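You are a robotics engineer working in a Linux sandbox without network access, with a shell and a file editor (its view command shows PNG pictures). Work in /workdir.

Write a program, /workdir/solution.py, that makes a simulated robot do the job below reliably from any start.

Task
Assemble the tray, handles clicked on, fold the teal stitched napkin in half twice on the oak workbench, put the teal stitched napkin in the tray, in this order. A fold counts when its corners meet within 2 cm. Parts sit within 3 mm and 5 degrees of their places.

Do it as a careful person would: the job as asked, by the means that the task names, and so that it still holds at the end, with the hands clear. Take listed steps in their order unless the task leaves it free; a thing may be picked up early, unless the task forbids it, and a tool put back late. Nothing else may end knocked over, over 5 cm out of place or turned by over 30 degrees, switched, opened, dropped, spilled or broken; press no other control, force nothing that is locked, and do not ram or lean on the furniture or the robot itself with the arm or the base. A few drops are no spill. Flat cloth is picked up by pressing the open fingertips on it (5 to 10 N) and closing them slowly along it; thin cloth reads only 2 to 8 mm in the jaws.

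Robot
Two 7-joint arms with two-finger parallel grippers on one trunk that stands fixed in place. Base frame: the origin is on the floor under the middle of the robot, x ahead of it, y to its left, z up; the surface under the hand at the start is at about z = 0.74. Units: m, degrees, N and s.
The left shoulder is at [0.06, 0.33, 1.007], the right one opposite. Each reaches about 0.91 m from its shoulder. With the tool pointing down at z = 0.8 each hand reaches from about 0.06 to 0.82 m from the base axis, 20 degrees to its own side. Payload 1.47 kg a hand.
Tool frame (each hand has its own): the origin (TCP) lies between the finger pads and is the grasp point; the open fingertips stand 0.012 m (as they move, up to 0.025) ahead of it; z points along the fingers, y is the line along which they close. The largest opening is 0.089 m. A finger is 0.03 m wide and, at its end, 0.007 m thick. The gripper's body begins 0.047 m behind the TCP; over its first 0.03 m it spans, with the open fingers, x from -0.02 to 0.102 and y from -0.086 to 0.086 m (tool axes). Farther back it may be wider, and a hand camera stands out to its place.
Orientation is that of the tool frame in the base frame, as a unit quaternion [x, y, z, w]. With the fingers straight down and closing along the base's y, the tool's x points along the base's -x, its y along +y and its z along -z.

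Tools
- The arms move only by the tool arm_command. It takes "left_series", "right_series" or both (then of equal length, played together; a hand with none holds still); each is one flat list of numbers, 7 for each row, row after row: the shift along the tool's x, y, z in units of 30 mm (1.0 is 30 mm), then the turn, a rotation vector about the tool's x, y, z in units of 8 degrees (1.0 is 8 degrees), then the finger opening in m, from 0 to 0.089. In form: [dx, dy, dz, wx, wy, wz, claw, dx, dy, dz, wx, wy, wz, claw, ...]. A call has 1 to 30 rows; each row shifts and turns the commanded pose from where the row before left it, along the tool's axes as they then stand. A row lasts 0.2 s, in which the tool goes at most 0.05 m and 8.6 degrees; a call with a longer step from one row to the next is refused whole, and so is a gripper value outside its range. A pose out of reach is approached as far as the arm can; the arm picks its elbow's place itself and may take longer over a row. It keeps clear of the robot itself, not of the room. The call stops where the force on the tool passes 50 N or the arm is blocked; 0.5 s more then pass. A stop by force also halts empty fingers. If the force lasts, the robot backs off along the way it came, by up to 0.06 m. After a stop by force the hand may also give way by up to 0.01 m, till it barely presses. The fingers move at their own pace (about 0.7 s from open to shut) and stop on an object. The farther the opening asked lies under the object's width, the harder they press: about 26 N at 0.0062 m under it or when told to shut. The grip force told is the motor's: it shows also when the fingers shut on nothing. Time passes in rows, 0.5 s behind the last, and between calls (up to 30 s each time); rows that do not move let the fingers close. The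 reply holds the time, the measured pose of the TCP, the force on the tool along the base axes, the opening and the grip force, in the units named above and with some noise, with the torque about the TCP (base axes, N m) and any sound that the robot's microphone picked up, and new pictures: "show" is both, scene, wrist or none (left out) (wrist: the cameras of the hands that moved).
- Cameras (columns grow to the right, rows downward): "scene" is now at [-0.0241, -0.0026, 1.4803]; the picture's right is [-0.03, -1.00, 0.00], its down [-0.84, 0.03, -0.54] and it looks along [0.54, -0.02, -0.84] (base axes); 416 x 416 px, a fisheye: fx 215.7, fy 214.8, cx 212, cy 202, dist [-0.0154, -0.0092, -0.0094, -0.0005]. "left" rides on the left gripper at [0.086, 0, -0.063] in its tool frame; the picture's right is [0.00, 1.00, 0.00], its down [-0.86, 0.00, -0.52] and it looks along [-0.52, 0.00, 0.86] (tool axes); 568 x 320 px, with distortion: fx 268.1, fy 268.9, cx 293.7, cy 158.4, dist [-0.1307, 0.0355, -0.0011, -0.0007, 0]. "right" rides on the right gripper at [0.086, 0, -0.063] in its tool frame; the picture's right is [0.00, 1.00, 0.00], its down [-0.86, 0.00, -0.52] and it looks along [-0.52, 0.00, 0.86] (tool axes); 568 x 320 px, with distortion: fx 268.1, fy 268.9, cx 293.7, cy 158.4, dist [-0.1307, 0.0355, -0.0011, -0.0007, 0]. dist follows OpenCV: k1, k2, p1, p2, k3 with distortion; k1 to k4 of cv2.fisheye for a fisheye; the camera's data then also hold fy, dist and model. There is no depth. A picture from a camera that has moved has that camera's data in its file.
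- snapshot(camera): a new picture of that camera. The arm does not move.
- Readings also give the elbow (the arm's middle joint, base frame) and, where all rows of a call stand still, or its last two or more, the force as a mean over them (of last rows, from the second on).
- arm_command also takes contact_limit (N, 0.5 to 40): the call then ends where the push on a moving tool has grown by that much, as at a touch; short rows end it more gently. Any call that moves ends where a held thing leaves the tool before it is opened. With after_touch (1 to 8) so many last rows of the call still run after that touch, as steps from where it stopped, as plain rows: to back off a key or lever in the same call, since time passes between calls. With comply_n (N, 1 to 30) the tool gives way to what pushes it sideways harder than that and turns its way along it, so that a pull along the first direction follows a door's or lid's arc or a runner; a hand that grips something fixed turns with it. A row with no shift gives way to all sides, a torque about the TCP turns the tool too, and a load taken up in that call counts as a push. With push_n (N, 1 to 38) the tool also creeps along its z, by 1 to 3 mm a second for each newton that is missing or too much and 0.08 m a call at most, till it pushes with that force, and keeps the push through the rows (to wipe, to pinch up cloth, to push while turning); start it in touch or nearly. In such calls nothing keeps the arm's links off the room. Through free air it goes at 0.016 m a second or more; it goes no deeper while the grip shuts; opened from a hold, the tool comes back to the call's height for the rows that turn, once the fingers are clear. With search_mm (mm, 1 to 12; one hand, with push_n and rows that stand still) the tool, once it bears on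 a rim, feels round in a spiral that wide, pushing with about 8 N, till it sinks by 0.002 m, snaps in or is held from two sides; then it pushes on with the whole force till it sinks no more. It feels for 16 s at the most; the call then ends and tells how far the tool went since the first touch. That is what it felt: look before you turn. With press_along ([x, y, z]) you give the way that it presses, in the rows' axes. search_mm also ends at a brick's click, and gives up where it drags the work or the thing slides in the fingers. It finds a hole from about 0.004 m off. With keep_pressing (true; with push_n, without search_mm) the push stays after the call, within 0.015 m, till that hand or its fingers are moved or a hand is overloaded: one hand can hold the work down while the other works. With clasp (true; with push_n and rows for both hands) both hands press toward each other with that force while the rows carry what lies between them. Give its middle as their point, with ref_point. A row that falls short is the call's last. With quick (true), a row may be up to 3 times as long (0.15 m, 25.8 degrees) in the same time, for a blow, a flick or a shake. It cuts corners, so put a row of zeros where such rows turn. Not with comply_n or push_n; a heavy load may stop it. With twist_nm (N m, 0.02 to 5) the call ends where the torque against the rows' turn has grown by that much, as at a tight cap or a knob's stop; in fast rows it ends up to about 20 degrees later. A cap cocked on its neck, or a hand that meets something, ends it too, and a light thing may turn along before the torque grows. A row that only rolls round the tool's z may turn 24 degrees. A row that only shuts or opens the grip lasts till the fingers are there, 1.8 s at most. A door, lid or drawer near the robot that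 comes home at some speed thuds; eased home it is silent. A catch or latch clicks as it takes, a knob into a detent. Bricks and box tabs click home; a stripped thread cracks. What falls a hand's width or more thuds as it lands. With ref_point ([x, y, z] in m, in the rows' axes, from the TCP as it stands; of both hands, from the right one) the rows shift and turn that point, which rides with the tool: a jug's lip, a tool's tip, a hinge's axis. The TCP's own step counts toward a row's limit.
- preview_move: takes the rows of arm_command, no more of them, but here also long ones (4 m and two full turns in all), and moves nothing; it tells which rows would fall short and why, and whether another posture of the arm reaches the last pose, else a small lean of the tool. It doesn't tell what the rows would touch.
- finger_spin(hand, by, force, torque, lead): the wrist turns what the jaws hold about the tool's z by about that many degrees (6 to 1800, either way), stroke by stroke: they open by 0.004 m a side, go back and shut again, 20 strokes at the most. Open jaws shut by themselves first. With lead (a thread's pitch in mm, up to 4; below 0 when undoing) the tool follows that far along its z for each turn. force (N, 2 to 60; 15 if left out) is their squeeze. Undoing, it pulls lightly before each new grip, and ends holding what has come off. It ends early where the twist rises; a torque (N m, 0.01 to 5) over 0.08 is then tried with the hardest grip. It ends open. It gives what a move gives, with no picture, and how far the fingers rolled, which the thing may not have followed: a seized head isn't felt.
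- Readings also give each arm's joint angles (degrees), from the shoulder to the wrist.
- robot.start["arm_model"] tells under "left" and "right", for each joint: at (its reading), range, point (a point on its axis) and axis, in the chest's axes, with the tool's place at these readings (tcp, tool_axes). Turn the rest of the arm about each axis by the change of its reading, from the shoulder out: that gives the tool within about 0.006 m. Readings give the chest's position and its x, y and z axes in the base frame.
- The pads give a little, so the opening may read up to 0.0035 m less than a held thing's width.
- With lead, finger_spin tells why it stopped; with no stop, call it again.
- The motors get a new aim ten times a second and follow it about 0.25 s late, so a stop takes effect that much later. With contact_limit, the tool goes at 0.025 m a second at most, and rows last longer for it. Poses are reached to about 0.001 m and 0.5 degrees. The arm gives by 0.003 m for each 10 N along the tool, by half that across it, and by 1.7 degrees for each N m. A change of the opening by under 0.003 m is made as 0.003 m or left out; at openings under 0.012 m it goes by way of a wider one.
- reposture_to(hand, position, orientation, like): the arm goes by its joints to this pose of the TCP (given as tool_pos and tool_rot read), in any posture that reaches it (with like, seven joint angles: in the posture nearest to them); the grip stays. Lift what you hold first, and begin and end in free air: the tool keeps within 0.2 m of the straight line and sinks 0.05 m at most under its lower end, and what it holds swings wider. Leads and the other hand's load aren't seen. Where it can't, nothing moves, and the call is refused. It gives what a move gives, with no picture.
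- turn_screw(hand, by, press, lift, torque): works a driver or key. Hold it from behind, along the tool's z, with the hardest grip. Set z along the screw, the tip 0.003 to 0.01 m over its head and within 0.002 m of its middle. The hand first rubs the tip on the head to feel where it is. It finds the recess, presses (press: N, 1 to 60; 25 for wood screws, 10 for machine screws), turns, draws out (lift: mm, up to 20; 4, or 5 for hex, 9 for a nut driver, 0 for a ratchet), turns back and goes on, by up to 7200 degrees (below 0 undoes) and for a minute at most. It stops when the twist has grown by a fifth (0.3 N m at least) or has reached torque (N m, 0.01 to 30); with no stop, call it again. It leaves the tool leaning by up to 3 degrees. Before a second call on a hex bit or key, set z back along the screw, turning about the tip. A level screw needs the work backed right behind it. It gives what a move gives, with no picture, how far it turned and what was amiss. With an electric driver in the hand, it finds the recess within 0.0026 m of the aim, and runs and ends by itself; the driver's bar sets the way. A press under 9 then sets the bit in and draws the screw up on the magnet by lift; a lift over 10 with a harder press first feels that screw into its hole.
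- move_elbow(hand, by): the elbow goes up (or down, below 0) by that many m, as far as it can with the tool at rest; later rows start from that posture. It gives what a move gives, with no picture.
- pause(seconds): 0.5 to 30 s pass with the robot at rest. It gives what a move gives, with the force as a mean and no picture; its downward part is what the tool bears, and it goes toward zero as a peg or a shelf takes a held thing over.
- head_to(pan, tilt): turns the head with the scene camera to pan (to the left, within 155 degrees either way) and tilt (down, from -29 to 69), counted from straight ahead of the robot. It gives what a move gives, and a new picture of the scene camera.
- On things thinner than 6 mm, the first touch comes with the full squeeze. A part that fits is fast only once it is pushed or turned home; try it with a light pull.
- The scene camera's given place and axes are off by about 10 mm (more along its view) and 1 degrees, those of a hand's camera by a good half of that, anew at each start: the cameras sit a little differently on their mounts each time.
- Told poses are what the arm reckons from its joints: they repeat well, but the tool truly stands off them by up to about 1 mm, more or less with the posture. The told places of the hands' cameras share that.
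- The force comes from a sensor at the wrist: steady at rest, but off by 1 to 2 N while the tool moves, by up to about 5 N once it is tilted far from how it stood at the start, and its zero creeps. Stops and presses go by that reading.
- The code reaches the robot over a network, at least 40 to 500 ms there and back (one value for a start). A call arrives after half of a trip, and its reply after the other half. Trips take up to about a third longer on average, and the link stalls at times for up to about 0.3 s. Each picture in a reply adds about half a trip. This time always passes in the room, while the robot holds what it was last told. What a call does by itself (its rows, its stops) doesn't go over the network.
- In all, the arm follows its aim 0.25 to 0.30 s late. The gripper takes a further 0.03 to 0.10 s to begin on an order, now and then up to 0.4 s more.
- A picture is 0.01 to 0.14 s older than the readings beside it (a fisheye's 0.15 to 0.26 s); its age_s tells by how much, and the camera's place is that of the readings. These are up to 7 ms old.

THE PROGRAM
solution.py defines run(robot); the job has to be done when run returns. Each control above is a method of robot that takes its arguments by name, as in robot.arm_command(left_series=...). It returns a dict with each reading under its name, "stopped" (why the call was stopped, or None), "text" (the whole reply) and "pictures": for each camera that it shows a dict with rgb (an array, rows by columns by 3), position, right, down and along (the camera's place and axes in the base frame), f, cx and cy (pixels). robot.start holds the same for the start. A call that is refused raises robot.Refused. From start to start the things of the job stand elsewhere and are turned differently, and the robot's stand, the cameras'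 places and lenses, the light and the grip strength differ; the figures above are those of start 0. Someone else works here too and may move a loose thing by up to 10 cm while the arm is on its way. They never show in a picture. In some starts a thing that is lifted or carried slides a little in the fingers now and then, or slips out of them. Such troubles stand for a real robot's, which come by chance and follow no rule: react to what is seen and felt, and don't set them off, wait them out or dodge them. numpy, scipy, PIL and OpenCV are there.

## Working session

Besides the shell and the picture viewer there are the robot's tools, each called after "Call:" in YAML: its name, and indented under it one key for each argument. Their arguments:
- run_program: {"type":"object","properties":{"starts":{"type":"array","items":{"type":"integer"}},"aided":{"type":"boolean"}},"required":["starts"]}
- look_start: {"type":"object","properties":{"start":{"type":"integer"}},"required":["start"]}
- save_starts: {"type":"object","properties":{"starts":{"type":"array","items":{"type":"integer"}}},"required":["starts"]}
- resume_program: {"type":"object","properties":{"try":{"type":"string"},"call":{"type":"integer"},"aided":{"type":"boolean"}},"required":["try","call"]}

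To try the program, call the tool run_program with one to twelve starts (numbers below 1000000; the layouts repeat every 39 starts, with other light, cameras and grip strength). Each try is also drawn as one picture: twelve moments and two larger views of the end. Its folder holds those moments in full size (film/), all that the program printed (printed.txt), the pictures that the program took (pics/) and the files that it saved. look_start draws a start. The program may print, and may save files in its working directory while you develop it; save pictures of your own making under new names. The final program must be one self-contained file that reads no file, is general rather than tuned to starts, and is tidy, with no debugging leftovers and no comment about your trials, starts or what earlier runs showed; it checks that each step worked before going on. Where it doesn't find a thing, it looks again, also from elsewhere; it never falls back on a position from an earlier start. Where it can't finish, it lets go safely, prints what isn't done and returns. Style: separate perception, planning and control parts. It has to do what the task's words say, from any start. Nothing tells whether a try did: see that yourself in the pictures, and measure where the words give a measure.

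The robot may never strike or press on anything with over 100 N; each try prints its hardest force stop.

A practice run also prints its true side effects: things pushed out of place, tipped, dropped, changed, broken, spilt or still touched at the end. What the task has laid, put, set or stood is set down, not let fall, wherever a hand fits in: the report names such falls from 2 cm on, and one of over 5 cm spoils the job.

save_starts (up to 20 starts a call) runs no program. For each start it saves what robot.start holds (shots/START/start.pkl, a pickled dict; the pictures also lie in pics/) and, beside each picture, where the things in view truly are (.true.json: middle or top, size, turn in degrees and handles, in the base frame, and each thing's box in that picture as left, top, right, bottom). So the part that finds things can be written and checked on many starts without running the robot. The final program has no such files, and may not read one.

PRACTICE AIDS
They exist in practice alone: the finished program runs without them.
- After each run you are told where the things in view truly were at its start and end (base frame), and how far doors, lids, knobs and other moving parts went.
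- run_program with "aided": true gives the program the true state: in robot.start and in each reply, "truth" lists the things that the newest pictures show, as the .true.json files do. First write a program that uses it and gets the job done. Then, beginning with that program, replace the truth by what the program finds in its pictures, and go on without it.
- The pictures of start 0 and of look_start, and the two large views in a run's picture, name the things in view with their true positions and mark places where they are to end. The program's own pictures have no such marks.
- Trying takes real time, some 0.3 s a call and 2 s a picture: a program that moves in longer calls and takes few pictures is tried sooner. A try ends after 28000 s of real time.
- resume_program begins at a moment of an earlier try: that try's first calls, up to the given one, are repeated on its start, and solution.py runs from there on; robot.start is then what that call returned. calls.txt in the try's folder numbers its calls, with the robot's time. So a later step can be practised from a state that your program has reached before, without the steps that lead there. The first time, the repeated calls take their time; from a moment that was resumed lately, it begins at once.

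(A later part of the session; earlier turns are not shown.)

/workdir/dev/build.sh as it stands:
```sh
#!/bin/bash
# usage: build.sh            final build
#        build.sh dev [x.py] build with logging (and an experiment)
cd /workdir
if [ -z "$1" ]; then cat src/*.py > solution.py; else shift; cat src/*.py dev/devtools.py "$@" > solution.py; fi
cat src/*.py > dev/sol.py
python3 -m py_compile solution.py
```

```bash
cd /workdir && cat dev/devtools.py dev/x_f.py dev/x_d.py; cat dev/fin.sh dev/dr.sh; cat dev/t5.py
```

```text
# ---- development only ----
import sys, builtins, pickle, time, os, json, traceback, functools
_log=open('log.txt','w'); _S={'n':0,'t':0.0,'truth':[],'meta':{}}
def print(*a,**k):
    builtins.print(f"[{_S['n']} {_S['t']:.0f}]",*a,file=_log,flush=True,**k)
def truth(name): return [t for t in _S['truth'] if name in t['name']]
def mm(v): return np.round(np.asarray(v)*1000,1).tolist()
def fp(p): return None if p is None else f"{mm(p.p)} yaw {p.yaw:.1f} tilt {p.tilt:.1f}"
def mm6(p): return f"{mm(p.p)} {np.degrees(rotation_vector(p.R)).round(2).tolist()}"
def variant():
    import fcntl
    with open('/workdir/dev/queue.txt','r+') as f:
        fcntl.flock(f,fcntl.LOCK_EX); ls=f.read().split('\n'); f.seek(0); f.truncate(); f.write('\n'.join(ls[1:]))
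    print('VARIANT',ls[0]); return eval('dict('+ls[0]+')')
_known=('stopped','text','clock','pictures','truth','chest position','chest axes','head pan, tilt','arm_model')
class Recorder:
    def __init__(s,robot):
        s.r=robot; s.Refused=robot.Refused; s.start=dict(robot.start)
        if 'arm_model' not in s.start: s.start['arm_model']=pickle.load(open('/workdir/shots/0/start.pkl','rb'))['arm_model']
        _S['truth']=s.start.get('truth',[]); s.meta=open('meta.jsonl','w')
    def __getattr__(s,name):
        def f(**k):
            _S['n']+=1
            try: r=getattr(s.r,name)(**k)
            except s.Refused as e: print('REFUSED',name,e); raise
            _S['t']=r.get('clock',_S['t'])
            if r.get('pictures'): _S['truth']=r.get('truth',[])
            odd={q:v for q,v in r.items() if q not in _known and not q.startswith(('left_','right_')) and 'joints allow' not in q and q!='taken' and not q.startswith(('stopped in','stops so'))}
            opts={q:v for q,v in k.items() if not q.endswith('series') and q not in('press_along','like','orientation')}
            hands=[h for h in('left','right') if h+'_series' in k or k.get('hand')==h]
            if name!='snapshot': print('  .',name[:5],opts or '',*[f"{h[0]}{mm(r[h+'_tool_pos'])} F{r[h+'_force']} w{r[h+'_grip_width']*1000:.1f} J{np.round(r[h+'_joint angles']).astype(int).tolist()}".replace(', ',',') for h in hands],(r['stopped'] or '')[:90])
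            if odd: print('ODD',odd,opts)
            s.meta.write(json.dumps(dict(n=_S['n'],name=name,t=_S['t'],w={h:r.get(h+'_grip_width') for h in('left','right')},truth=r.get('truth') if r.get('pictures') else None))+'\n'); s.meta.flush()
            return r
        return f
def trace(owner,name,after=None,before=None):
    g=globals(); fn=g[name] if owner is None else getattr(owner,name)
    @functools.wraps(fn)
    def w(*a,**k):
        b=before and before(*a,**k)
        if b: print('>',name,b)
        t=time.process_time(); r=fn(*a,**k)
        if after:
            try: print('<',name,after(r,*a,**k),f'({time.process_time()-t:.1f}s)')
            except Exception: print('trace error',traceback.format_exc()[-300:])
        return r
    if owner is None: g[name]=w
    else: setattr(owner,name,w)
def near_truth(name,p):
    ts=truth(name)
    if not ts: return 'no truth'
    t=min(ts,key=lambda t:length(np.array(t['centre'])-p)); return f"err {mm(p-np.array(t['centre']))} true yaw {t['yaw']} tilt {t['tilt']}"
def keep_state(place,tag):
    pickle.dump(dict(kit=place.kit and (place.kit.pose.p,place.kit.pose.R,[(q.kind,q.pose.p,q.pose.R,q.fitted) for q in place.kit.parts]),lens={a:(l.error,l.bench_colour) for a,l in(('left',place.left.lens),('right',place.right.lens),('scene',place.head_lens))}),open(f'state_{tag}.pkl','wb'))
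trace(None,'calibrate',lambda r,v,kit,d:f"{mm(v[0].lens.error[:3])} {np.degrees(v[0].lens.error[3:]).round(2)} share {r[1]:.2f} {near_truth('napkin tray',r[0](Z*0.010))} yaw {r[0].yaw:.2f}")
trace(None,'fit_tray',lambda r,v,kit,*a,**k:f"share {r[1]:.2f} d {mm(r[0].p-kit.pose.p)} {r[0].yaw:.2f} {near_truth('napkin tray',r[0](Z*0.010))}")
trace(None,'fit_standing_side',lambda r,v,side,*a,**k:f"share {r[1]:.2f} {fp(r[0])} {near_truth(side.kind.split()[0],r[0](Z*(0.017 if 'plain' in side.kind else 0.021)))}")
trace(None,'find_side',lambda r,v,side,*a,**k:f"score {r[1]:.2f} {fp(r[0])} {near_truth(side.kind.split()[0],r[0](Z*(0.017 if 'plain' in side.kind else 0.021)))}")
trace(None,'find_handle',lambda r,*a,**k:r and f"{fp(r)} {near_truth('handle',r(Z*0.018))}")
_fh=fit_handle
def fit_handle(patches,guess,*doubt):
    r=_fh(patches,guess,*doubt)
    if sys._getframe(1).f_code.co_name!='<genexpr>': print('< fit_handle',f"cost {r[2]:.0f} share {r[1]:.2f} d {mm6(guess.inv()@r[0])} {near_truth('handle',r[0](Z*0.018))}")
    return r
trace(None,'plan_fitting',lambda r,reach,part,*a:r and f"{part.kind} tip {mm(r[0].tool(Z*0.0245))} lean {angle_between(r[0].tool.R[:,2],-Z):.0f} tilt {r[1].tilt:.0f} spare {reach.spare(r[1]@r[0].tool)*1000:.0f} roll {reach.roll(part.pose@r[0].tool):.0f} {reach.roll(r[1]@r[0].tool):.0f} goal {mm((r[1]@r[0].tool).p)}")
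trace(None,'plan_loose_grasp',lambda r,reach,part,*a:r and f"{r[1]} w {mm(r[0].width)} op {mm(r[0].opening)} tip {mm(r[0].tool(Z*fingertip_depth(r[0].width)))} z {r[0].tool.R[:,2].round(2)} roll {reach.roll(part.pose@r[0].tool):.0f}")
trace(None,'plan_drag',lambda r,*a:f"{mm(r[0].p)} {r[0].R[:,2].round(2)} {mm(r[1])}")
trace(None,'plan_spot',lambda r,*a:mm(r))
trace(TrayBuilder,'is_home',lambda r,s,p:f"{r} {p.kind} {fp((s.kit.pose@p.place).inv()@p.pose)}")
trace(TrayBuilder,'reseat',lambda r,s,p,*a:p.kind)
trace(TrayBuilder,'sound',lambda r,s,p:f"{mm(s.arm.pose.p[2]-_S['z0']-0.007)}",lambda s,p:_S.update(z0=(p@s.arm.grasp.tool).p[2]))
for _n in('lower','thread'): trace(TrayBuilder,_n,lambda r,s,p,h:f"off {mm(p.pose.p-h.p)} tq {np.round(s.arm.read('ft_torque'),2).tolist()}",lambda s,p,h:f"{mm(p.pose.p-h.p)} rot {np.degrees(rotation_vector(p.pose.R@h.R.T)).round(2)}")
trace(None,'plan_entry',lambda r,k,g:f"{mm(r.p-g.p)} {wrap(r.yaw-g.yaw):.2f}")
_ss=shows_side
def shows_side(views,side,kit):
    print('shows_side',side.kind,round(SIDE_TOPS[side.kind].fit(views, side.pose, (1, 1, 1, 0.01, 0.5, 0.5), lambda _: kit.uprights(), (3, 2))[1],2)); return _ss(views,side,kit)
trace(TrayBuilder,'slide_in',lambda r,s,w,*k:f"{r} {'slot' if k else 'rim'} {w.round(1)}")
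TrayBuilder.ATTEMPTS=4
trace(TrayBuilder,'survey',lambda r,s:keep_state(s.place,'survey'))
trace(TrayBuilder,'fit_sides',lambda r,s:keep_state(s.place,'sides'))
trace(TrayBuilder,'fit_handles',lambda r,s:keep_state(s.place,'handles'))
_run=run
def run(robot):
    try: (globals().get('experiment') or _run)(Recorder(robot))
    except Exception: print('CRASH',traceback.format_exc())
    print('END')
def imm(v): return np.round(np.asarray(v)*1000).astype(int).tolist()
def spread(C): return round(1000*max(np.linalg.norm(a-b) for a in C for b in C))
_N={'I':None,'ims':[],'p':''}
def corners(link):
    if 'truth' not in link.readings: _N['top']=0; _N['t']={'centre':np.zeros(3)}; return np.zeros((4,3))
    link.call('snapshot',camera='scene')
    ts=truth('teal')
    if not ts: link.call('head_to',pan=10,tilt=55); ts=truth('teal')
    if not ts: _N['top']=0; return np.zeros((4,3))
    t=_N['t']=ts[0]; C=np.array(t['own_corners']); _N['top']=round((t['top_z']-0.74)*1000)
    if _N['I'] is None:
        o=np.argsort(-C[:,0]); fl,fr=sorted(o[:2],key=lambda i:-C[i,1]); nl,nr=sorted(o[2:],key=lambda i:-C[i,1]); _N['I']=[fl,nl,fr,nr]
    return C[_N['I']]
def _watch():
    F=NapkinFolder; pinch,drape,carry,f2,st=F.pinch,F.drape,F.carry,F.fold_second,F.stroke
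    def state(s):
        C=corners(s.link); return f"{spread(C)} {imm(C-C[2:].mean(0))} z{_N['top']}"
    def pinch2(s,tools,*a,**k):
        if _N['I'] is None: corners(s.link)
        pinch(s,tools,*a,**k); _N['p']=f"w {[mm(a.width) for a in tools]}"
    def drape2(s,arms,*a):
        drape(s,arms,*a); C=corners(s.link); print('RESULT1',[imm(C[i]-C[j])[:2] for i,j in((0,1),(2,3))],_N['p'])
    def st2(s,o,*a):
        st(s,o,*a)
        if not s.strokes: print('RESULT2',state(s))
    def carry2(s,a):
        carry(s,a); print('RESULT3',state(s),'at',imm(s.kit.pose.inv()(_N['t']['centre'])[:2]),_N['p'])
    F.pinch,F.drape,F.carry,F.stroke=pinch2,drape2,carry2,st2
    fo=find_outline; lb=F.is_left_behind
    def lb2(s,view,end):
        sh=cloth_share(view, end(np.mgrid[-0.045:-0.015:7j, 0.0:0.05:11j, 0:0:1j].reshape(3, -1).T))
        print('PINCH',f"{s.left.width*1000:.1f}/{sh:.2f}")
        return lb(view,end)
    F.is_left_behind=lb2; wf=F.work_fingers
    def wf2(s,arms,ops,**k):
        wf(s,arms,ops,**k)
        if k.get('push_n')==10 and ops[-1]==0: print('PINCH',f"w{s.left.width*1000:.1f}")
    F.work_fingers=wf2
    def fo2(view,kit,*a):
        o=fo(view,kit,*a)
        if o and o.is_whole and view.opening>0.08:
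            print('O',imm(o.frame.p[:2]),round(o.frame.yaw,1),imm(o.size),round(o.area/o.size.prod(),2))
            if o.size.min()<0.2:
                im=cv2.resize(view.from_above(view.rgb[...,1],o.frame.p+Y*0.05*(o.size.max()>0.2),0.09,MM)[0][::-1,::-1],(120,120),interpolation=cv2.INTER_AREA); _N['ims'].append(cv2.cvtColor(np.clip(im*230/np.percentile(im,95),0,255).astype(np.uint8),cv2.COLOR_GRAY2BGR))
                cv2.imwrite('seq1.png',np.hstack(_N['ims'][-10:]))
        return o
    globals()['find_outline']=fo2
    sb=Outline.is_shown_by
    def sb2(o,view):
        outward = unit((o.edge - o.frame.p) * [1, 1, 0]) * 0.012
        inner, outer = (points[view.sees(points)] for points in (o.edge - outward, o.edge + outward))
        print('SHOWN',len(inner),len(outer),round(cloth_share(view,inner),2),round(cloth_share(view,outer),2)); return sb(o,view)
    Outline.is_shown_by=sb2
    trace(None,'plan_carry',lambda r,reach,sq,kit:f"give {fp(r[2])} roll {reach.roll(r[2]):.0f} spare {[round(reach.spare(p)*1000) for p in r]} clear {1000*min(b.distance(r[2](gripper_outline(WIDE_OPEN))).min() for b in kit.uprights()):.1f}")
_watch(); TrayBuilder.ATTEMPTS=6
def imm(v): return np.round(np.asarray(v)*1000).astype(int).tolist()
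def walls(link):
    link.call('snapshot',camera='scene'); return [(imm(t['centre']),t['tilt']) for t in truth('plain')]
def experiment(robot):
    v=variant(); TrayBuilder.ATTEMPTS=v.get('att',12); rng=np.random.default_rng(v.get('seed',0))
    place=Workplace(robot); sc=Scout(place); tb=TrayBuilder(place,sc)
    if v['mode']=='drop':
        dropped=[]; play=Link.play; sight=TrayBuilder.sight; D={'on':False}
        def play2(s,rows_of,**o):
            if D['on'] and not o:
                (arm,rows),=rows_of.items(); D['on']=False; k=int(rng.integers(2,max(len(rows),3))); rows=[list(r) for r in rows[:k+2]]
                for r in rows[k-1:]: r[6]=0.03
                print('DROP',arm.load.kind,k,len(rows_of[arm])); ld=arm.load; arm.load=None
                try: play(s,{arm:rows+[[0.0]*7]*2})
                finally: arm.load=ld
                s.call('pause',seconds=0.5)
            return play(s,rows_of,**o)
        def sight2(s,pose):
            if not any(p is s.arm.load for p in dropped) and s.arm.load.kind in v.get('kinds','plain side notched side'): dropped.append(s.arm.load); D['on']=True
            sight(s,pose)
        Link.play=play2; TrayBuilder.sight=sight2
        sfs=Scout.search_for_side
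        def sfs2(s,side): keep_state(place,f"s{_S['n']}"); sfs(s,side)
        Scout.search_for_side=sfs2
    if v['mode']=='peck':
        pe=plan_entry; ih=TrayBuilder.is_home; cnt={}
        def pe2(kit,goal):
            e=rng.normal(0,v.get('sd',1.2),2); print('ERR',e.round(1)); return pe(kit,goal)@Pose([*(e*MM),0])
        globals()['plan_entry']=pe2
        def ih2(s,p):
            r=ih(s,p)
            if r and p.kind=='notched side' and not getattr(p,'ok',False):
                cnt[id(p)]=cnt.get(id(p),0)+1; p.ok=cnt[id(p)]>=v.get('rep',3); return p.ok
            return r
        TrayBuilder.is_home=ih2
    try: tb.survey(); tb.fit_sides(); print('Done')
    except (Failed,Mishap) as e: print('Stopped',e)
#!/bin/bash
# fin.sh NNN : one block per start of a full run
for d in /workdir/runs/$1_start*; do python3 - $d <<'P'
import sys,re
d=sys.argv[1]; R=[l.rstrip() for l in open(d+'/log.txt')]
out=[]
for l in R:
    m=re.match(r'\[(\d+) \d+\] (.*)',l)
    if not m: continue
    n,t=m.groups(); t=t.replace(', ',',')
    if t.startswith(('Mishap','Stopped','CRASH','While')): out.append(f"[{n}]"+t.replace('Mishap: ','')[:80])
    elif t.startswith('ODD') and 'snap' not in t: out.append(f"[{n}]"+t[4:40])
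    elif t.startswith('PINCH'): out.append(t[6:])
    elif t.startswith('RESULT2'): out.append('B'+t.split()[1])
    elif t.startswith('RESULT3'): out.append('T'+t[8:])
    elif t.startswith('Done'): out.append('DONE')
    elif t.startswith('< find_side'): out.append(f"[{n}]fs"+t[18:22])
print(d.split('start')[1]+':',' '.join(out))
P
done
#!/bin/bash
for d in /workdir/runs/$1_start*; do python3 - $d <<'P'
import sys,re
d=sys.argv[1]; out=[]
for l in open(d+'/log.txt'):
    m=re.match(r'\[(\d+) \d+\] (.*)',l)
    if not m: continue
    n,t=m.groups(); t=t.replace(', ',',')
    if t.startswith('DROP'): out.append(f"\n   [{n}]DROP "+t.split()[1][0])
    elif t.startswith(('Mishap','Stopped','CRASH')):
        s=t.replace('Mishap: ','').replace('the fingers ','').replace(' side','')[:34]
        if not(out and 'DROP' in out[-1] and 'slipped' in s): out.append(f"[{n}]"+s)
    elif t.startswith('Done'): out.append('DONE')
    elif t.startswith('< find_side'):
        e=re.search(r'err \[(.*?)\]',t); e=e and round(sum(float(x)**2 for x in e.group(1).split(','))**.5)
        if out and out[-1].startswith('fs'): out.pop()
        out.append(f"fs{t[18:22]}/e{e}")
    elif t.startswith('< plan_loose_grasp') : out.append('G'+t.split()[2][:1]+(t.split()[4][:2] if ' w ' in t else ''))
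    elif t.startswith('< plan_drag'): out.append('drag')
    elif t.startswith('< reseat'): out.append('reseat')
    elif t.startswith('< is_home True'): out.append('OK')
print(d.split('start')[1]+':',' '.join(out)[:int(sys.argv[2]) if len(sys.argv)>2 else 900])
P
done
exec(open('/workdir/dev/dv.py').read())
st=ld('shots/0/start.pkl'); reach=Reach(st,'right')
for name,n,i in(('059_start27',113,2),('059_start27',189,2),('058_start4',325,3),('058_start4',365,3)):
    r=Run(name); kit=Kit(r.kit.pose)
    for s in kit.sides[:i]: s.pose=kit.pose@s.place
    if r.truth(n,'napkin tray'): T=r.truth(n,'napkin tray')[0]; kit.move_to(Pose(at_level(T['centre'],r.kit.level),turn(Z,T['yaw']+90)))
    s=kit.sides[i]; s.pose,sc=find_side([r.view(k) for k,c in r.pics if k<=n and c=='right'][-3:],s,kit)
    t=time.time(); g=plan_loose_grasp(reach,s,kit.solids(s))
    if g:
        T=s.pose@g[0].tool; tips=T([[0,y,fingertip_depth(0.034)] for y in(-.017,.017)])
        print(name,round(s.pose.tilt),g[1],g[0].width,g[0].opening,'tool z',T.R[:,2],'tips over board',(tips[:,2]-kit.level)*1000-6,round(time.time()-t,1))
    else: print(name,None)
```

```bash
cd /workdir && dev/build.sh && wc -l solution.py && cp solution.py dev/final_061.py && nproc
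```

```text
2361 solution.py
2
```

Call:
run_program:
  starts: [409,415,418,422,424,426,427,428]

```text
start 409: the program ran to its end; ended at 661 s after 378 calls; force stops 0; side effects: none; picture: runs/061_start409/film.png
truly, at the start (base frame, m): notched tray side middle [0.588, -0.17, 0.767], turned 0.0 degrees; plain tray side middle [0.588, -0.216, 0.763], turned 0.0 degrees; notched tray side middle [0.588, -0.262, 0.767], turned 0.0 degrees; plain tray side middle [0.588, -0.308, 0.763], turned 0.0 degrees; brass handle middle [0.742, -0.368, 0.744], turned -120.0 degrees; brass handle middle [0.47, -0.368, 0.749], turned -149.0 degrees; teal stitched napkin middle [0.633, 0.275, 0.741], its own corners [[0.797, 0.204, 0.741], [0.709, 0.431, 0.742], [0.478, 0.345, 0.741], [0.566, 0.117, 0.743]], 100% lying open; oak workbench top [0.598, -0.34, 0.74], turned -90.0 degrees; tray top [0.588, -0.025, 0.754], turned -90.0 degrees; napkin tray middle [0.588, -0.025, 0.75], turned -90.0 degrees
truly, at the end (base frame, m): notched tray side middle [0.59, 0.06, 0.771], turned 0.0 degrees; plain tray side middle [0.673, -0.023, 0.767], turned 90.0 degrees; notched tray side middle [0.59, -0.106, 0.771], turned 0.0 degrees; plain tray side middle [0.506, -0.023, 0.767], turned 90.0 degrees; teal stitched napkin middle [0.591, -0.023, 0.758], its own corners [[0.537, -0.075, 0.755], [0.526, -0.067, 0.758], [0.529, -0.078, 0.76], [0.533, -0.082, 0.761]], 26% lying open; oak workbench top [0.598, -0.34, 0.74], turned -90.0 degrees; tray top [0.589, -0.023, 0.754], turned -90.0 degrees; tray parts board middle [0.588, -0.159, 0.751], turned -90.0 degrees
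Mishap: a handle slipped out of the fingers.
Done: the tray is assembled and the folded napkin lies in it.

start 415: the program ran to its end; ended at 609 s after 329 calls; force stops 0; side effects: none; picture: runs/061_start415/film.png
truly, at the start (base frame, m): notched tray side middle [0.588, -0.17, 0.767], turned 0.0 degrees; plain tray side middle [0.588, -0.216, 0.763], turned 0.0 degrees; notched tray side middle [0.588, -0.262, 0.767], turned 0.0 degrees; plain tray side middle [0.588, -0.308, 0.763], turned 0.0 degrees; brass handle middle [0.686, -0.337, 0.75], turned 147.0 degrees; brass handle middle [0.585, -0.354, 0.75], turned 128.0 degrees; teal stitched napkin middle [0.555, 0.284, 0.741], its own corners [[0.631, 0.122, 0.741], [0.716, 0.351, 0.742], [0.485, 0.439, 0.741], [0.4, 0.21, 0.743]], 100% lying open; oak workbench top [0.598, -0.34, 0.74], turned -90.0 degrees; tray top [0.588, -0.025, 0.754], turned -90.0 degrees; tray parts board middle [0.588, -0.16, 0.751], turned -90.0 degrees; napkin tray middle [0.588, -0.025, 0.75], turned -90.0 degrees
truly, at the end (base frame, m): notched tray side middle [0.59, 0.06, 0.771], turned 0.0 degrees; plain tray side middle [0.673, -0.023, 0.767], turned 90.0 degrees; notched tray side middle [0.59, -0.107, 0.771], turned 0.0 degrees; plain tray side middle [0.506, -0.023, 0.767], turned 90.0 degrees; teal stitched napkin middle [0.591, -0.026, 0.759], its own corners [[0.538, -0.09, 0.755], [0.529, -0.076, 0.761], [0.532, -0.086, 0.756], [0.529, -0.073, 0.756]], 27% lying open; oak workbench top [0.598, -0.34, 0.74], turned -90.0 degrees; tray top [0.589, -0.024, 0.754], turned -90.0 degrees; tray parts board middle [0.588, -0.16, 0.751], turned -90.0 degrees
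Done: the tray is assembled and the folded napkin lies in it.

start 418: the program ran to its end; ended at 982 s after 574 calls; force stops 0; side effects: none; picture: runs/061_start418/film.png
truly, at the start (base frame, m): notched tray side middle [0.688, -0.22, 0.767], turned 0.0 degrees; plain tray side middle [0.688, -0.266, 0.763], turned 0.0 degrees; notched tray side middle [0.688, -0.312, 0.767], turned 0.0 degrees; plain tray side middle [0.688, -0.358, 0.763], turned 0.0 degrees; brass handle middle [0.774, -0.397, 0.75], turned 38.0 degrees; brass handle middle [0.612, -0.443, 0.75], turned -71.0 degrees; teal stitched napkin middle [0.705, 0.242, 0.741], its own corners [[0.85, 0.137, 0.741], [0.813, 0.378, 0.742], [0.568, 0.343, 0.741], [0.606, 0.101, 0.743]], 100% lying open; oak workbench top [0.698, -0.39, 0.74], turned -90.0 degrees; tray top [0.688, -0.075, 0.754], turned -90.0 degrees; napkin tray middle [0.688, -0.075, 0.75], turned -90.0 degrees
truly, at the end (base frame, m): notched tray side middle [0.689, 0.008, 0.771], turned 0.0 degrees; plain tray side middle [0.773, -0.076, 0.767], turned 90.0 degrees; notched tray side middle [0.69, -0.159, 0.771], turned 0.0 degrees; plain tray side middle [0.606, -0.076, 0.767], turned 90.0 degrees; teal stitched napkin middle [0.705, 0.242, 0.741], its own corners [[0.85, 0.137, 0.741], [0.813, 0.378, 0.742], [0.568, 0.343, 0.741], [0.606, 0.101, 0.743]], 100% lying open; oak workbench top [0.698, -0.39, 0.74], turned -90.0 degrees; tray top [0.689, -0.075, 0.754], turned -90.0 degrees; tray parts board middle [0.689, -0.21, 0.751], turned -90.0 degrees
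Mishap: a handle did not stay in its place.
Mishap: a handle did not stay in its place.
Mishap: a handle did not stay in its place.
Mishap: a handle did not stay in its place.
Mishap: there is no room to get at a handle.
Mishap: there is no room to get at a handle.
Mishap: there is no room to get at a handle.
Mishap: there is no room to get at a handle.
Mishap: there is no room to get at a handle.
Mishap: there is no room to get at a handle.
Mishap: there is no room to get at a handle.
Mishap: there is no room to get at a handle.
Stopped: there is no room to get at a handle. Not done: clicking the handles on, folding the napkin twice, putting the napkin in the tray, checking the tray.

start 422: the program ran to its end; ended at 634 s after 355 calls; force stops 0; side effects: none; picture: runs/061_start422/film.png
truly, at the start (base frame, m): notched tray side middle [0.638, -0.12, 0.767], turned 0.0 degrees; plain tray side middle [0.638, -0.166, 0.763], turned 0.0 degrees; notched tray side middle [0.638, -0.212, 0.767], turned 0.0 degrees; plain tray side middle [0.638, -0.258, 0.763], turned 0.0 degrees; brass handle middle [0.678, -0.37, 0.748], turned -46.0 degrees; brass handle middle [0.52, -0.302, 0.748], turned -77.0 degrees; teal stitched napkin middle [0.581, 0.319, 0.741], its own corners [[0.732, 0.224, 0.741], [0.68, 0.462, 0.742], [0.438, 0.412, 0.741], [0.491, 0.173, 0.743]], 100% lying open; oak workbench top [0.648, -0.29, 0.74], turned -90.0 degrees; tray top [0.638, 0.025, 0.754], turned -90.0 degrees; tray parts board middle [0.638, -0.11, 0.751], turned -90.0 degrees; napkin tray middle [0.638, 0.025, 0.75], turned -90.0 degrees
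truly, at the end (base frame, m): notched tray side middle [0.639, 0.11, 0.771], turned 0.0 degrees; plain tray side middle [0.723, 0.027, 0.767], turned 90.0 degrees; notched tray side middle [0.64, -0.057, 0.771], turned 0.0 degrees; plain tray side middle [0.556, 0.027, 0.767], turned 90.0 degrees; brass handle middle [0.639, 0.11, 0.792], turned 180.0 degrees; brass handle middle [0.64, -0.057, 0.792], turned 180.0 degrees; teal stitched napkin middle [0.64, 0.026, 0.759], its own corners [[0.585, -0.03, 0.756], [0.581, -0.021, 0.759], [0.578, -0.03, 0.758], [0.579, -0.022, 0.756]], 26% lying open; oak workbench top [0.648, -0.29, 0.74], turned -90.0 degrees; tray top [0.639, 0.026, 0.754], turned -90.0 degrees
Mishap: a layer of the napkin stayed behind.
Done: the tray is assembled and the folded napkin lies in it.

start 424: the program ran to its end; ended at 741 s after 396 calls; force stops 0; side effects: none; picture: runs/061_start424/film.png
truly, at the start (base frame, m): notched tray side middle [0.588, -0.17, 0.767], turned 0.0 degrees; plain tray side middle [0.588, -0.216, 0.763], turned 0.0 degrees; notched tray side middle [0.588, -0.262, 0.767], turned 0.0 degrees; plain tray side middle [0.588, -0.308, 0.763], turned 0.0 degrees; brass handle middle [0.648, -0.483, 0.744], turned 136.0 degrees; brass handle middle [0.53, -0.418, 0.748], turned 174.0 degrees; teal stitched napkin middle [0.615, 0.316, 0.741], its own corners [[0.74, 0.188, 0.741], [0.745, 0.432, 0.742], [0.498, 0.439, 0.741], [0.493, 0.195, 0.743]], 100% lying open; oak workbench top [0.598, -0.34, 0.74], turned -90.0 degrees; tray top [0.588, -0.025, 0.754], turned -90.0 degrees; tray parts board middle [0.588, -0.16, 0.751], turned -90.0 degrees; napkin tray middle [0.588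, -0.025, 0.75], turned -90.0 degrees
truly, at the end (base frame, m): notched tray side middle [0.59, 0.058, 0.771], turned 0.0 degrees; plain tray side middle [0.673, -0.025, 0.767], turned 90.0 degrees; notched tray side middle [0.59, -0.108, 0.771], turned 0.0 degrees; plain tray side middle [0.506, -0.025, 0.767], turned 90.0 degrees; teal stitched napkin middle [0.592, -0.029, 0.758], its own corners [[0.536, -0.09, 0.755], [0.531, -0.08, 0.763], [0.533, -0.089, 0.761], [0.528, -0.081, 0.758]], 26% lying open; oak workbench top [0.598, -0.34, 0.74], turned -90.0 degrees; tray top [0.589, -0.025, 0.754], turned -90.0 degrees; tray parts board middle [0.589, -0.16, 0.751], turned -90.0 degrees
Mishap: a handle slipped out of the fingers.
Done: the tray is assembled and the folded napkin lies in it.

start 426: the program ran to its end; ended at 858 s after 512 calls; force stops 0; side effects: none; picture: runs/061_start426/film.png
truly, at the start (base frame, m): notched tray side middle [0.588, -0.27, 0.767], turned 0.0 degrees; plain tray side middle [0.588, -0.316, 0.763], turned 0.0 degrees; notched tray side middle [0.588, -0.362, 0.767], turned 0.0 degrees; plain tray side middle [0.588, -0.408, 0.763], turned 0.0 degrees; brass handle middle [0.712, -0.358, 0.747], turned -102.0 degrees; brass handle middle [0.465, -0.475, 0.748], turned -129.0 degrees; teal stitched napkin middle [0.587, 0.179, 0.741], its own corners [[0.743, 0.091, 0.741], [0.679, 0.327, 0.742], [0.44, 0.265, 0.741], [0.504, 0.029, 0.743]], 100% lying open; oak workbench top [0.598, -0.44, 0.74], turned -90.0 degrees; tray top [0.588, -0.125, 0.754], turned -90.0 degrees; tray parts board middle [0.588, -0.26, 0.751], turned -90.0 degrees; napkin tray middle [0.588, -0.125, 0.75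], turned -90.0 degrees
truly, at the end (base frame, m): notched tray side middle [0.3, -0.214, 0.761], turned 0.0 degrees; plain tray side middle [0.35, 0.279, 0.743], turned -90.0 degrees; notched tray side middle [0.368, 0.056, 0.761], turned 0.0 degrees; plain tray side middle [0.517, -0.122, 0.767], turned 90.0 degrees; brass handle middle [0.467, -0.474, 0.747], turned -127.0 degrees; teal stitched napkin middle [0.587, 0.179, 0.741], its own corners [[0.743, 0.091, 0.741], [0.679, 0.327, 0.742], [0.44, 0.265, 0.741], [0.504, 0.029, 0.743]], 100% lying open; oak workbench top [0.598, -0.44, 0.74], turned -90.0 degrees; tray top [0.596, -0.124, 0.755], turned -90.0 degrees; tray parts board middle [0.593, -0.258, 0.751], turned -90.0 degrees; reel stand leaflet middle [0.856, 0.68, 1.133], turned -90.0 degrees; sample book leaflet middle [0.856, 0.68, 0.833], turned -90.0 degrees
Mishap: a notched side slipped out of the fingers.
Mishap: the fingers missed a plain side.
Mishap: the fingers missed a plain side.
Mishap: the fingers missed a plain side.
Mishap: the fingers missed a plain side.
Mishap: the fingers missed a plain side.
Mishap: the fingers missed a plain side.
Mishap: the fingers missed a plain side.
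Mishap: the fingers missed a plain side.
Mishap: the fingers missed a plain side.
Mishap: the fingers missed a plain side.
Mishap: the fingers missed a plain side.
Stopped: the fingers missed a plain side. Not done: fitting the tray's sides, clicking the handles on, folding the napkin twice, putting the napkin in the tray, checking the tray.

start 427: the program ran to its end; ended at 645 s after 363 calls; force stops 0; side effects: none; picture: runs/061_start427/film.png
truly, at the start (base frame, m): notched tray side middle [0.588, -0.17, 0.767], turned 0.0 degrees; plain tray side middle [0.588, -0.216, 0.763], turned 0.0 degrees; notched tray side middle [0.588, -0.262, 0.767], turned 0.0 degrees; plain tray side middle [0.588, -0.308, 0.763], turned 0.0 degrees; brass handle middle [0.648, -0.419, 0.748], turned 168.0 degrees; brass handle middle [0.578, -0.427, 0.747], turned -51.0 degrees; teal stitched napkin middle [0.633, 0.295, 0.741], its own corners [[0.772, 0.182, 0.741], [0.748, 0.425, 0.742], [0.502, 0.403, 0.741], [0.526, 0.16, 0.743]], 100% lying open; oak workbench top [0.598, -0.34, 0.74], turned -90.0 degrees; tray top [0.588, -0.025, 0.754], turned -90.0 degrees; tray parts board middle [0.588, -0.16, 0.751], turned -90.0 degrees; napkin tray middle [0.588, -0.025, 0.75], turned -90.0 degrees
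truly, at the end (base frame, m): notched tray side middle [0.59, 0.059, 0.771], turned 0.0 degrees; plain tray side middle [0.673, -0.025, 0.767], turned 90.0 degrees; notched tray side middle [0.59, -0.108, 0.771], turned 0.0 degrees; plain tray side middle [0.506, -0.025, 0.767], turned 90.0 degrees; teal stitched napkin middle [0.594, -0.026, 0.758], its own corners [[0.539, -0.086, 0.756], [0.531, -0.078, 0.761], [0.534, -0.086, 0.76], [0.536, -0.079, 0.758]], 27% lying open; oak workbench top [0.598, -0.34, 0.74], turned -90.0 degrees; tray top [0.589, -0.024, 0.754], turned -90.0 degrees; tray parts board middle [0.589, -0.158, 0.751], turned -90.0 degrees
Mishap: a plain side slipped out of the fingers.
Done: the tray is assembled and the folded napkin lies in it.

start 428: the program ran to its end; ended at 752 s after 337 calls; force stops 0; side effects: none; picture: runs/061_start428/film.png
truly, at the start (base frame, m): notched tray side middle [0.588, -0.22, 0.767], turned 0.0 degrees; plain tray side middle [0.588, -0.266, 0.763], turned 0.0 degrees; notched tray side middle [0.588, -0.312, 0.767], turned 0.0 degrees; plain tray side middle [0.588, -0.358, 0.763], turned 0.0 degrees; brass handle middle [0.684, -0.529, 0.744], turned 111.0 degrees; brass handle middle [0.485, -0.404, 0.75], turned 67.0 degrees; teal stitched napkin middle [0.637, 0.259, 0.741], its own corners [[0.779, 0.15, 0.741], [0.749, 0.393, 0.742], [0.503, 0.364, 0.741], [0.534, 0.122, 0.743]], 100% lying open; oak workbench top [0.598, -0.39, 0.74], turned -90.0 degrees; tray top [0.588, -0.075, 0.754], turned -90.0 degrees; tray parts board middle [0.588, -0.21, 0.751], turned -90.0 degrees; napkin tray middle [0.588, -0.075, 0.75], turned -90.0 degrees
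truly, at the end (base frame, m): notched tray side middle [0.59, 0.009, 0.771], turned 0.0 degrees; plain tray side middle [0.673, -0.075, 0.767], turned 90.0 degrees; notched tray side middle [0.59, -0.158, 0.771], turned 0.0 degrees; plain tray side middle [0.506, -0.075, 0.767], turned 90.0 degrees; teal stitched napkin middle [0.59, -0.077, 0.758], its own corners [[0.535, -0.133, 0.756], [0.529, -0.128, 0.762], [0.53, -0.139, 0.758], [0.528, -0.128, 0.758]], 27% lying open; oak workbench top [0.598, -0.39, 0.74], turned -90.0 degrees; tray top [0.589, -0.075, 0.754], turned -90.0 degrees; tray parts board middle [0.589, -0.21, 0.751], turned -90.0 degrees; reel stand leaflet middle [0.857, 0.73, 1.133], turned -90.0 degrees
Done: the tray is assembled and the folded napkin lies in it.
```

View /workdir/runs/061_start418/film.png

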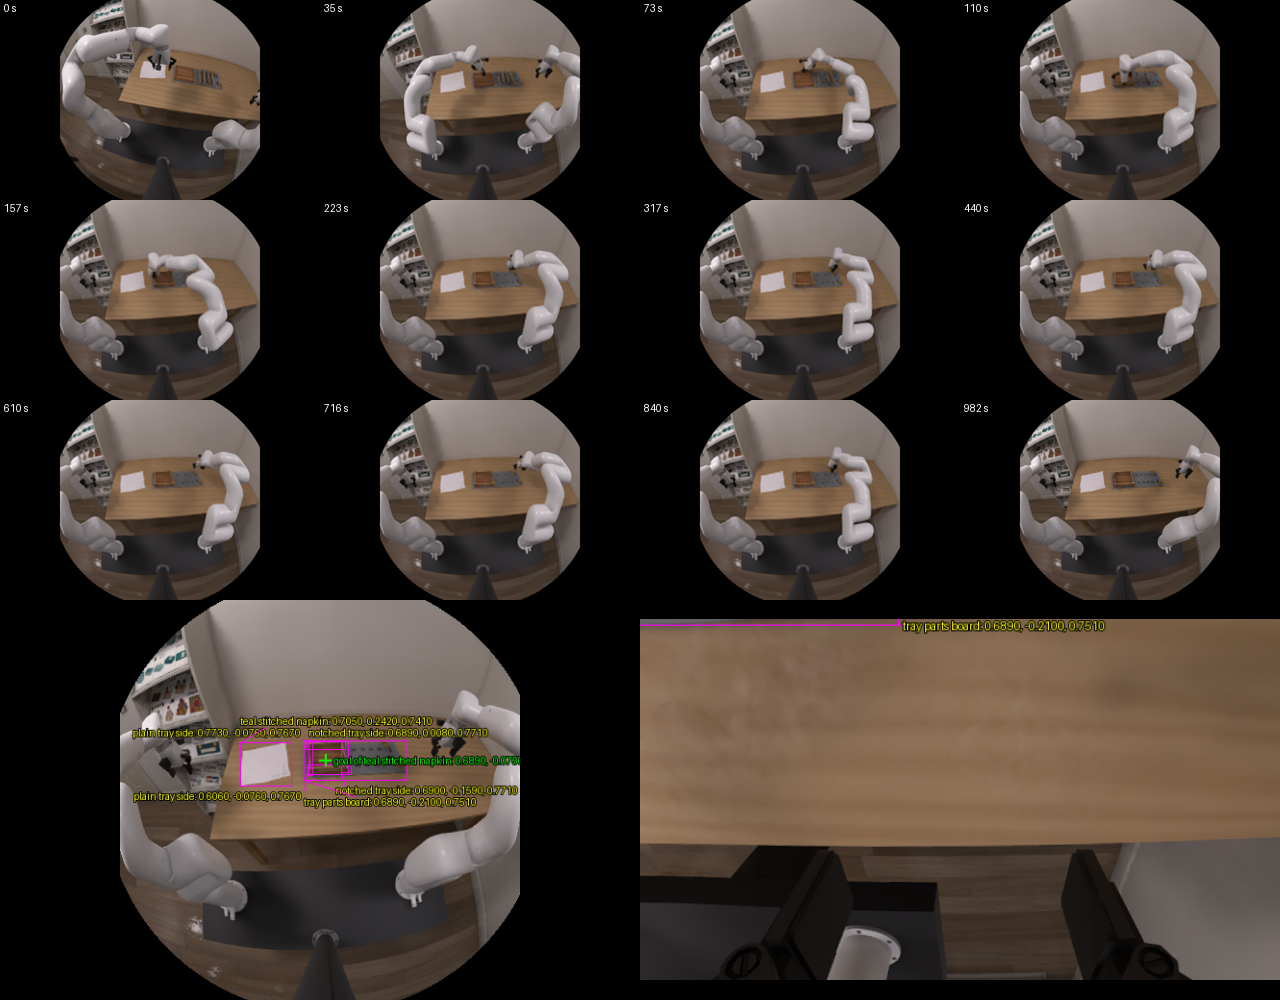

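```bash
cd /workdir && ls runs/061_start418 runs/061_start418/pics | head -30; sed -n 1,6p runs/061_start418/calls.txt | cut -c1-200; cat dev/dv.py
```

```text
runs/061_start418:
calls.txt
film
film.png
pics
printed.txt
solution.py

runs/061_start418/pics:
000_left.json
000_left.png
000_right.json
000_right.png
000_scene.json
000_scene.png
005_scene.json
005_scene.png
007_scene.json
007_scene.png
009_right.json
009_right.png
012_right.json
012_right.png
014_right.json
014_right.png
018_left.json
018_left.png
021_left.json
021_left.png
025_right.json
1 3.3 s reposture_to
2 7.2 s reposture_to
3 8.1 s arm_command
4 9.3 s head_to
5 10.4 s pause
6 10.5 s snapshot
import sys,pickle,time,json,glob,os; sys.path.insert(0,'/workdir/dev')
from sol import *
np.set_printoptions(linewidth=200,suppress=True,precision=2)
def rect(view,pose,U,V,u0,u1,v0,v1,off=(0,0,0),k=8,gain=1.5,step=5):
    u=np.arange(u0,u1,1/k);v=np.arange(v1,v0,-1/k)
    P=(np.array(off)+u[None,:,None]*np.array(U)+v[:,None,None]*np.array(V))*MM
    m=view.project(pose(P)).astype(np.float32)
    im=np.clip(cv2.remap(view.rgb[:,:,::-1].copy(),m[...,0],m[...,1],cv2.INTER_CUBIC)*gain,0,255).astype(np.uint8)
    for a in range(-300,300,step):
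        x=int(round((a-u0)*k));y=int(round((v1-a)*k))
        if 0<=x<im.shape[1]: im[::8,x]=(0,255,0); cv2.putText(im,str(a),(x+1,10),0,0.35,(0,255,255),1)
        if 0<=y<im.shape[0]: im[y,::8]=(0,255,0); cv2.putText(im,str(a),(1,y-1),0,0.35,(0,255,255),1)
    return im
def tile(ims,cols,out='dev/v.png'):
    H=max(i.shape[0] for i in ims);W=max(i.shape[1] for i in ims)
    ims=[cv2.copyMakeBorder(i,0,H-i.shape[0],0,W-i.shape[1],0) for i in ims]
    while len(ims)%cols: ims.append(ims[0]*0)
    cv2.imwrite(out,np.vstack([np.hstack(ims[r:r+cols]) for r in range(0,len(ims),cols)]))
def ld(f): return pickle.load(open(f,'rb'))
def things(s,name=None):
    out=[]
    for cam in('scene','right','left'):
        for t in json.load(open(f'/workdir/shots/{s}/pics/000_{cam}.true.json'))['things']:
            t.pop('box',None)
            if t not in out: out.append(t)
    return [t for t in out if name is None or t['name']==name]
def bgr(V,g=1.2): return np.clip(V.rgb[:,:,::-1]*g,0,255).astype(np.uint8).copy()
def clearance(P,boxes,e=0.1): return min(b.distance(P).min() for b in boxes)
class Run:
    def __init__(s,name,tag='survey'):
        s.d=f'/workdir/runs/{name}'; s.meta={m['n']:m for m in map(json.loads,open(s.d+'/meta.jsonl'))}
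        s.lens={c:Lens() for c in('left','right','scene')}; s.kit=None
        if tag and os.path.exists(f'{s.d}/state_{tag}.pkl'):
            st=ld(f'{s.d}/state_{tag}.pkl')
            for c,(e,b) in st['lens'].items(): s.lens[c].error=e; s.lens[c].bench_colour=b
            s.kit=Kit(Pose(*st['kit'][:2])); s.parts=st['kit'][2]
        files=sorted((int(os.path.basename(f)[:-4].split('_')[0]),os.path.basename(f)[:-4].split('_')[1]) for f in glob.glob(s.d+'/pics/*.png'))
        files=[f for f in files if f[0]>0]
        calls=[n for n,m in sorted(s.meta.items()) if m['name'] in('snapshot','head_to')]
        s.files=dict(zip(calls,files[len(files)-len(calls):] if len(files)>len(calls) else files)); s.pics=[(n,f[1]) for n,f in s.files.items()]
    def view(s,n,cam=None):
        k,cam=s.files[n] if n else (0,cam); f=f'{s.d}/pics/{k:03d}_{cam}'
        p=json.load(open(f+'.json')); p['rgb']=cv2.imread(f+'.png')[:,:,::-1].copy()
        return View(p,s.lens[cam],None if cam=='scene' else ([0.0887]+[m['w'][cam] for k,m in s.meta.items() if k<=n and m['w'][cam] is not None])[-1])
    def truth(s,n,name): return [t for t in s.meta[n]['truth'] or [] if name in t['name']]
def zoom(V,centre,half=60,k=4,g=1.3):
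    c=np.round(V.project(centre)).astype(int) if len(centre)==3 else np.array(centre); o=c-half
    im=cv2.warpAffine(bgr(V,g),np.float32([[k,0,-o[0]*k+(k-1)/2],[0,k,-o[1]*k+(k-1)/2]]),(2*half*k,2*half*k),flags=cv2.INTER_CUBIC)
    def draw(P,col=(0,255,0),line=False):
        q=np.round(((V.project(P)-o)*k+(k-1)/2)*8).astype(np.int32)
        if line: cv2.polylines(im,[q],False,col,1,cv2.LINE_AA,3)
        else:
            for a in q: cv2.circle(im,tuple(a.tolist()),8,col,-1,cv2.LINE_AA,3)
    return im,draw
def draw_handle(draw,H,col=(0,255,0)):
    draw(H(BAIL_LINE),col,True)
    for i,j in itertools.combinations(range(8),2):
        if bin(i^j).count('1')==1: draw(H(CLIP_CORNERS[[i,j]]),col,True)
def recal(r):
    T=np.array(things(int(r.d.split('start')[1])%39,'tray')[0]['top'])
    for l in r.lens.values(): l.error=np.zeros(6)
    K=Kit(Pose(at_level(T,0.74)))
    p,_=calibrate([r.view(k) for k,c in r.pics if c=='right'][:3],K,(30,30,.25,5)); r.kit=Kit(p)
    calibrate([r.view(k) for k,c in r.pics if c=='left'][:2],r.kit,(.3,.3,.1,.1))
    return r
def tpose(t):
    h=t['size'][2]/2; P=Pose(t['centre'],turn(Z,t['yaw'])@turn(X,t['tilt'])); return P@Pose([0,0,-h])
def draw_edges(im,V,E,pose,solids=(),span=2.5):
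    pts,nor,pix,n=E.match(V,pose,span,solids); e=edge_misfit(V,pose,(pts,nor,pix,n))
    keep=V.sees(pose(E.points+0.5*MM*E.outward),solids)
    for q in V.project(pose(E.points[keep])): cv2.circle(im,tuple(np.round(q).astype(int).tolist()),1,(0,0,255),-1)
    for q,a in zip(V.project(pose(pts)),e):
        cv2.circle(im,tuple(np.round(q).astype(int).tolist()),1,(0,255,0) if abs(a)<1 else (255,0,0),-1)
    return im
```

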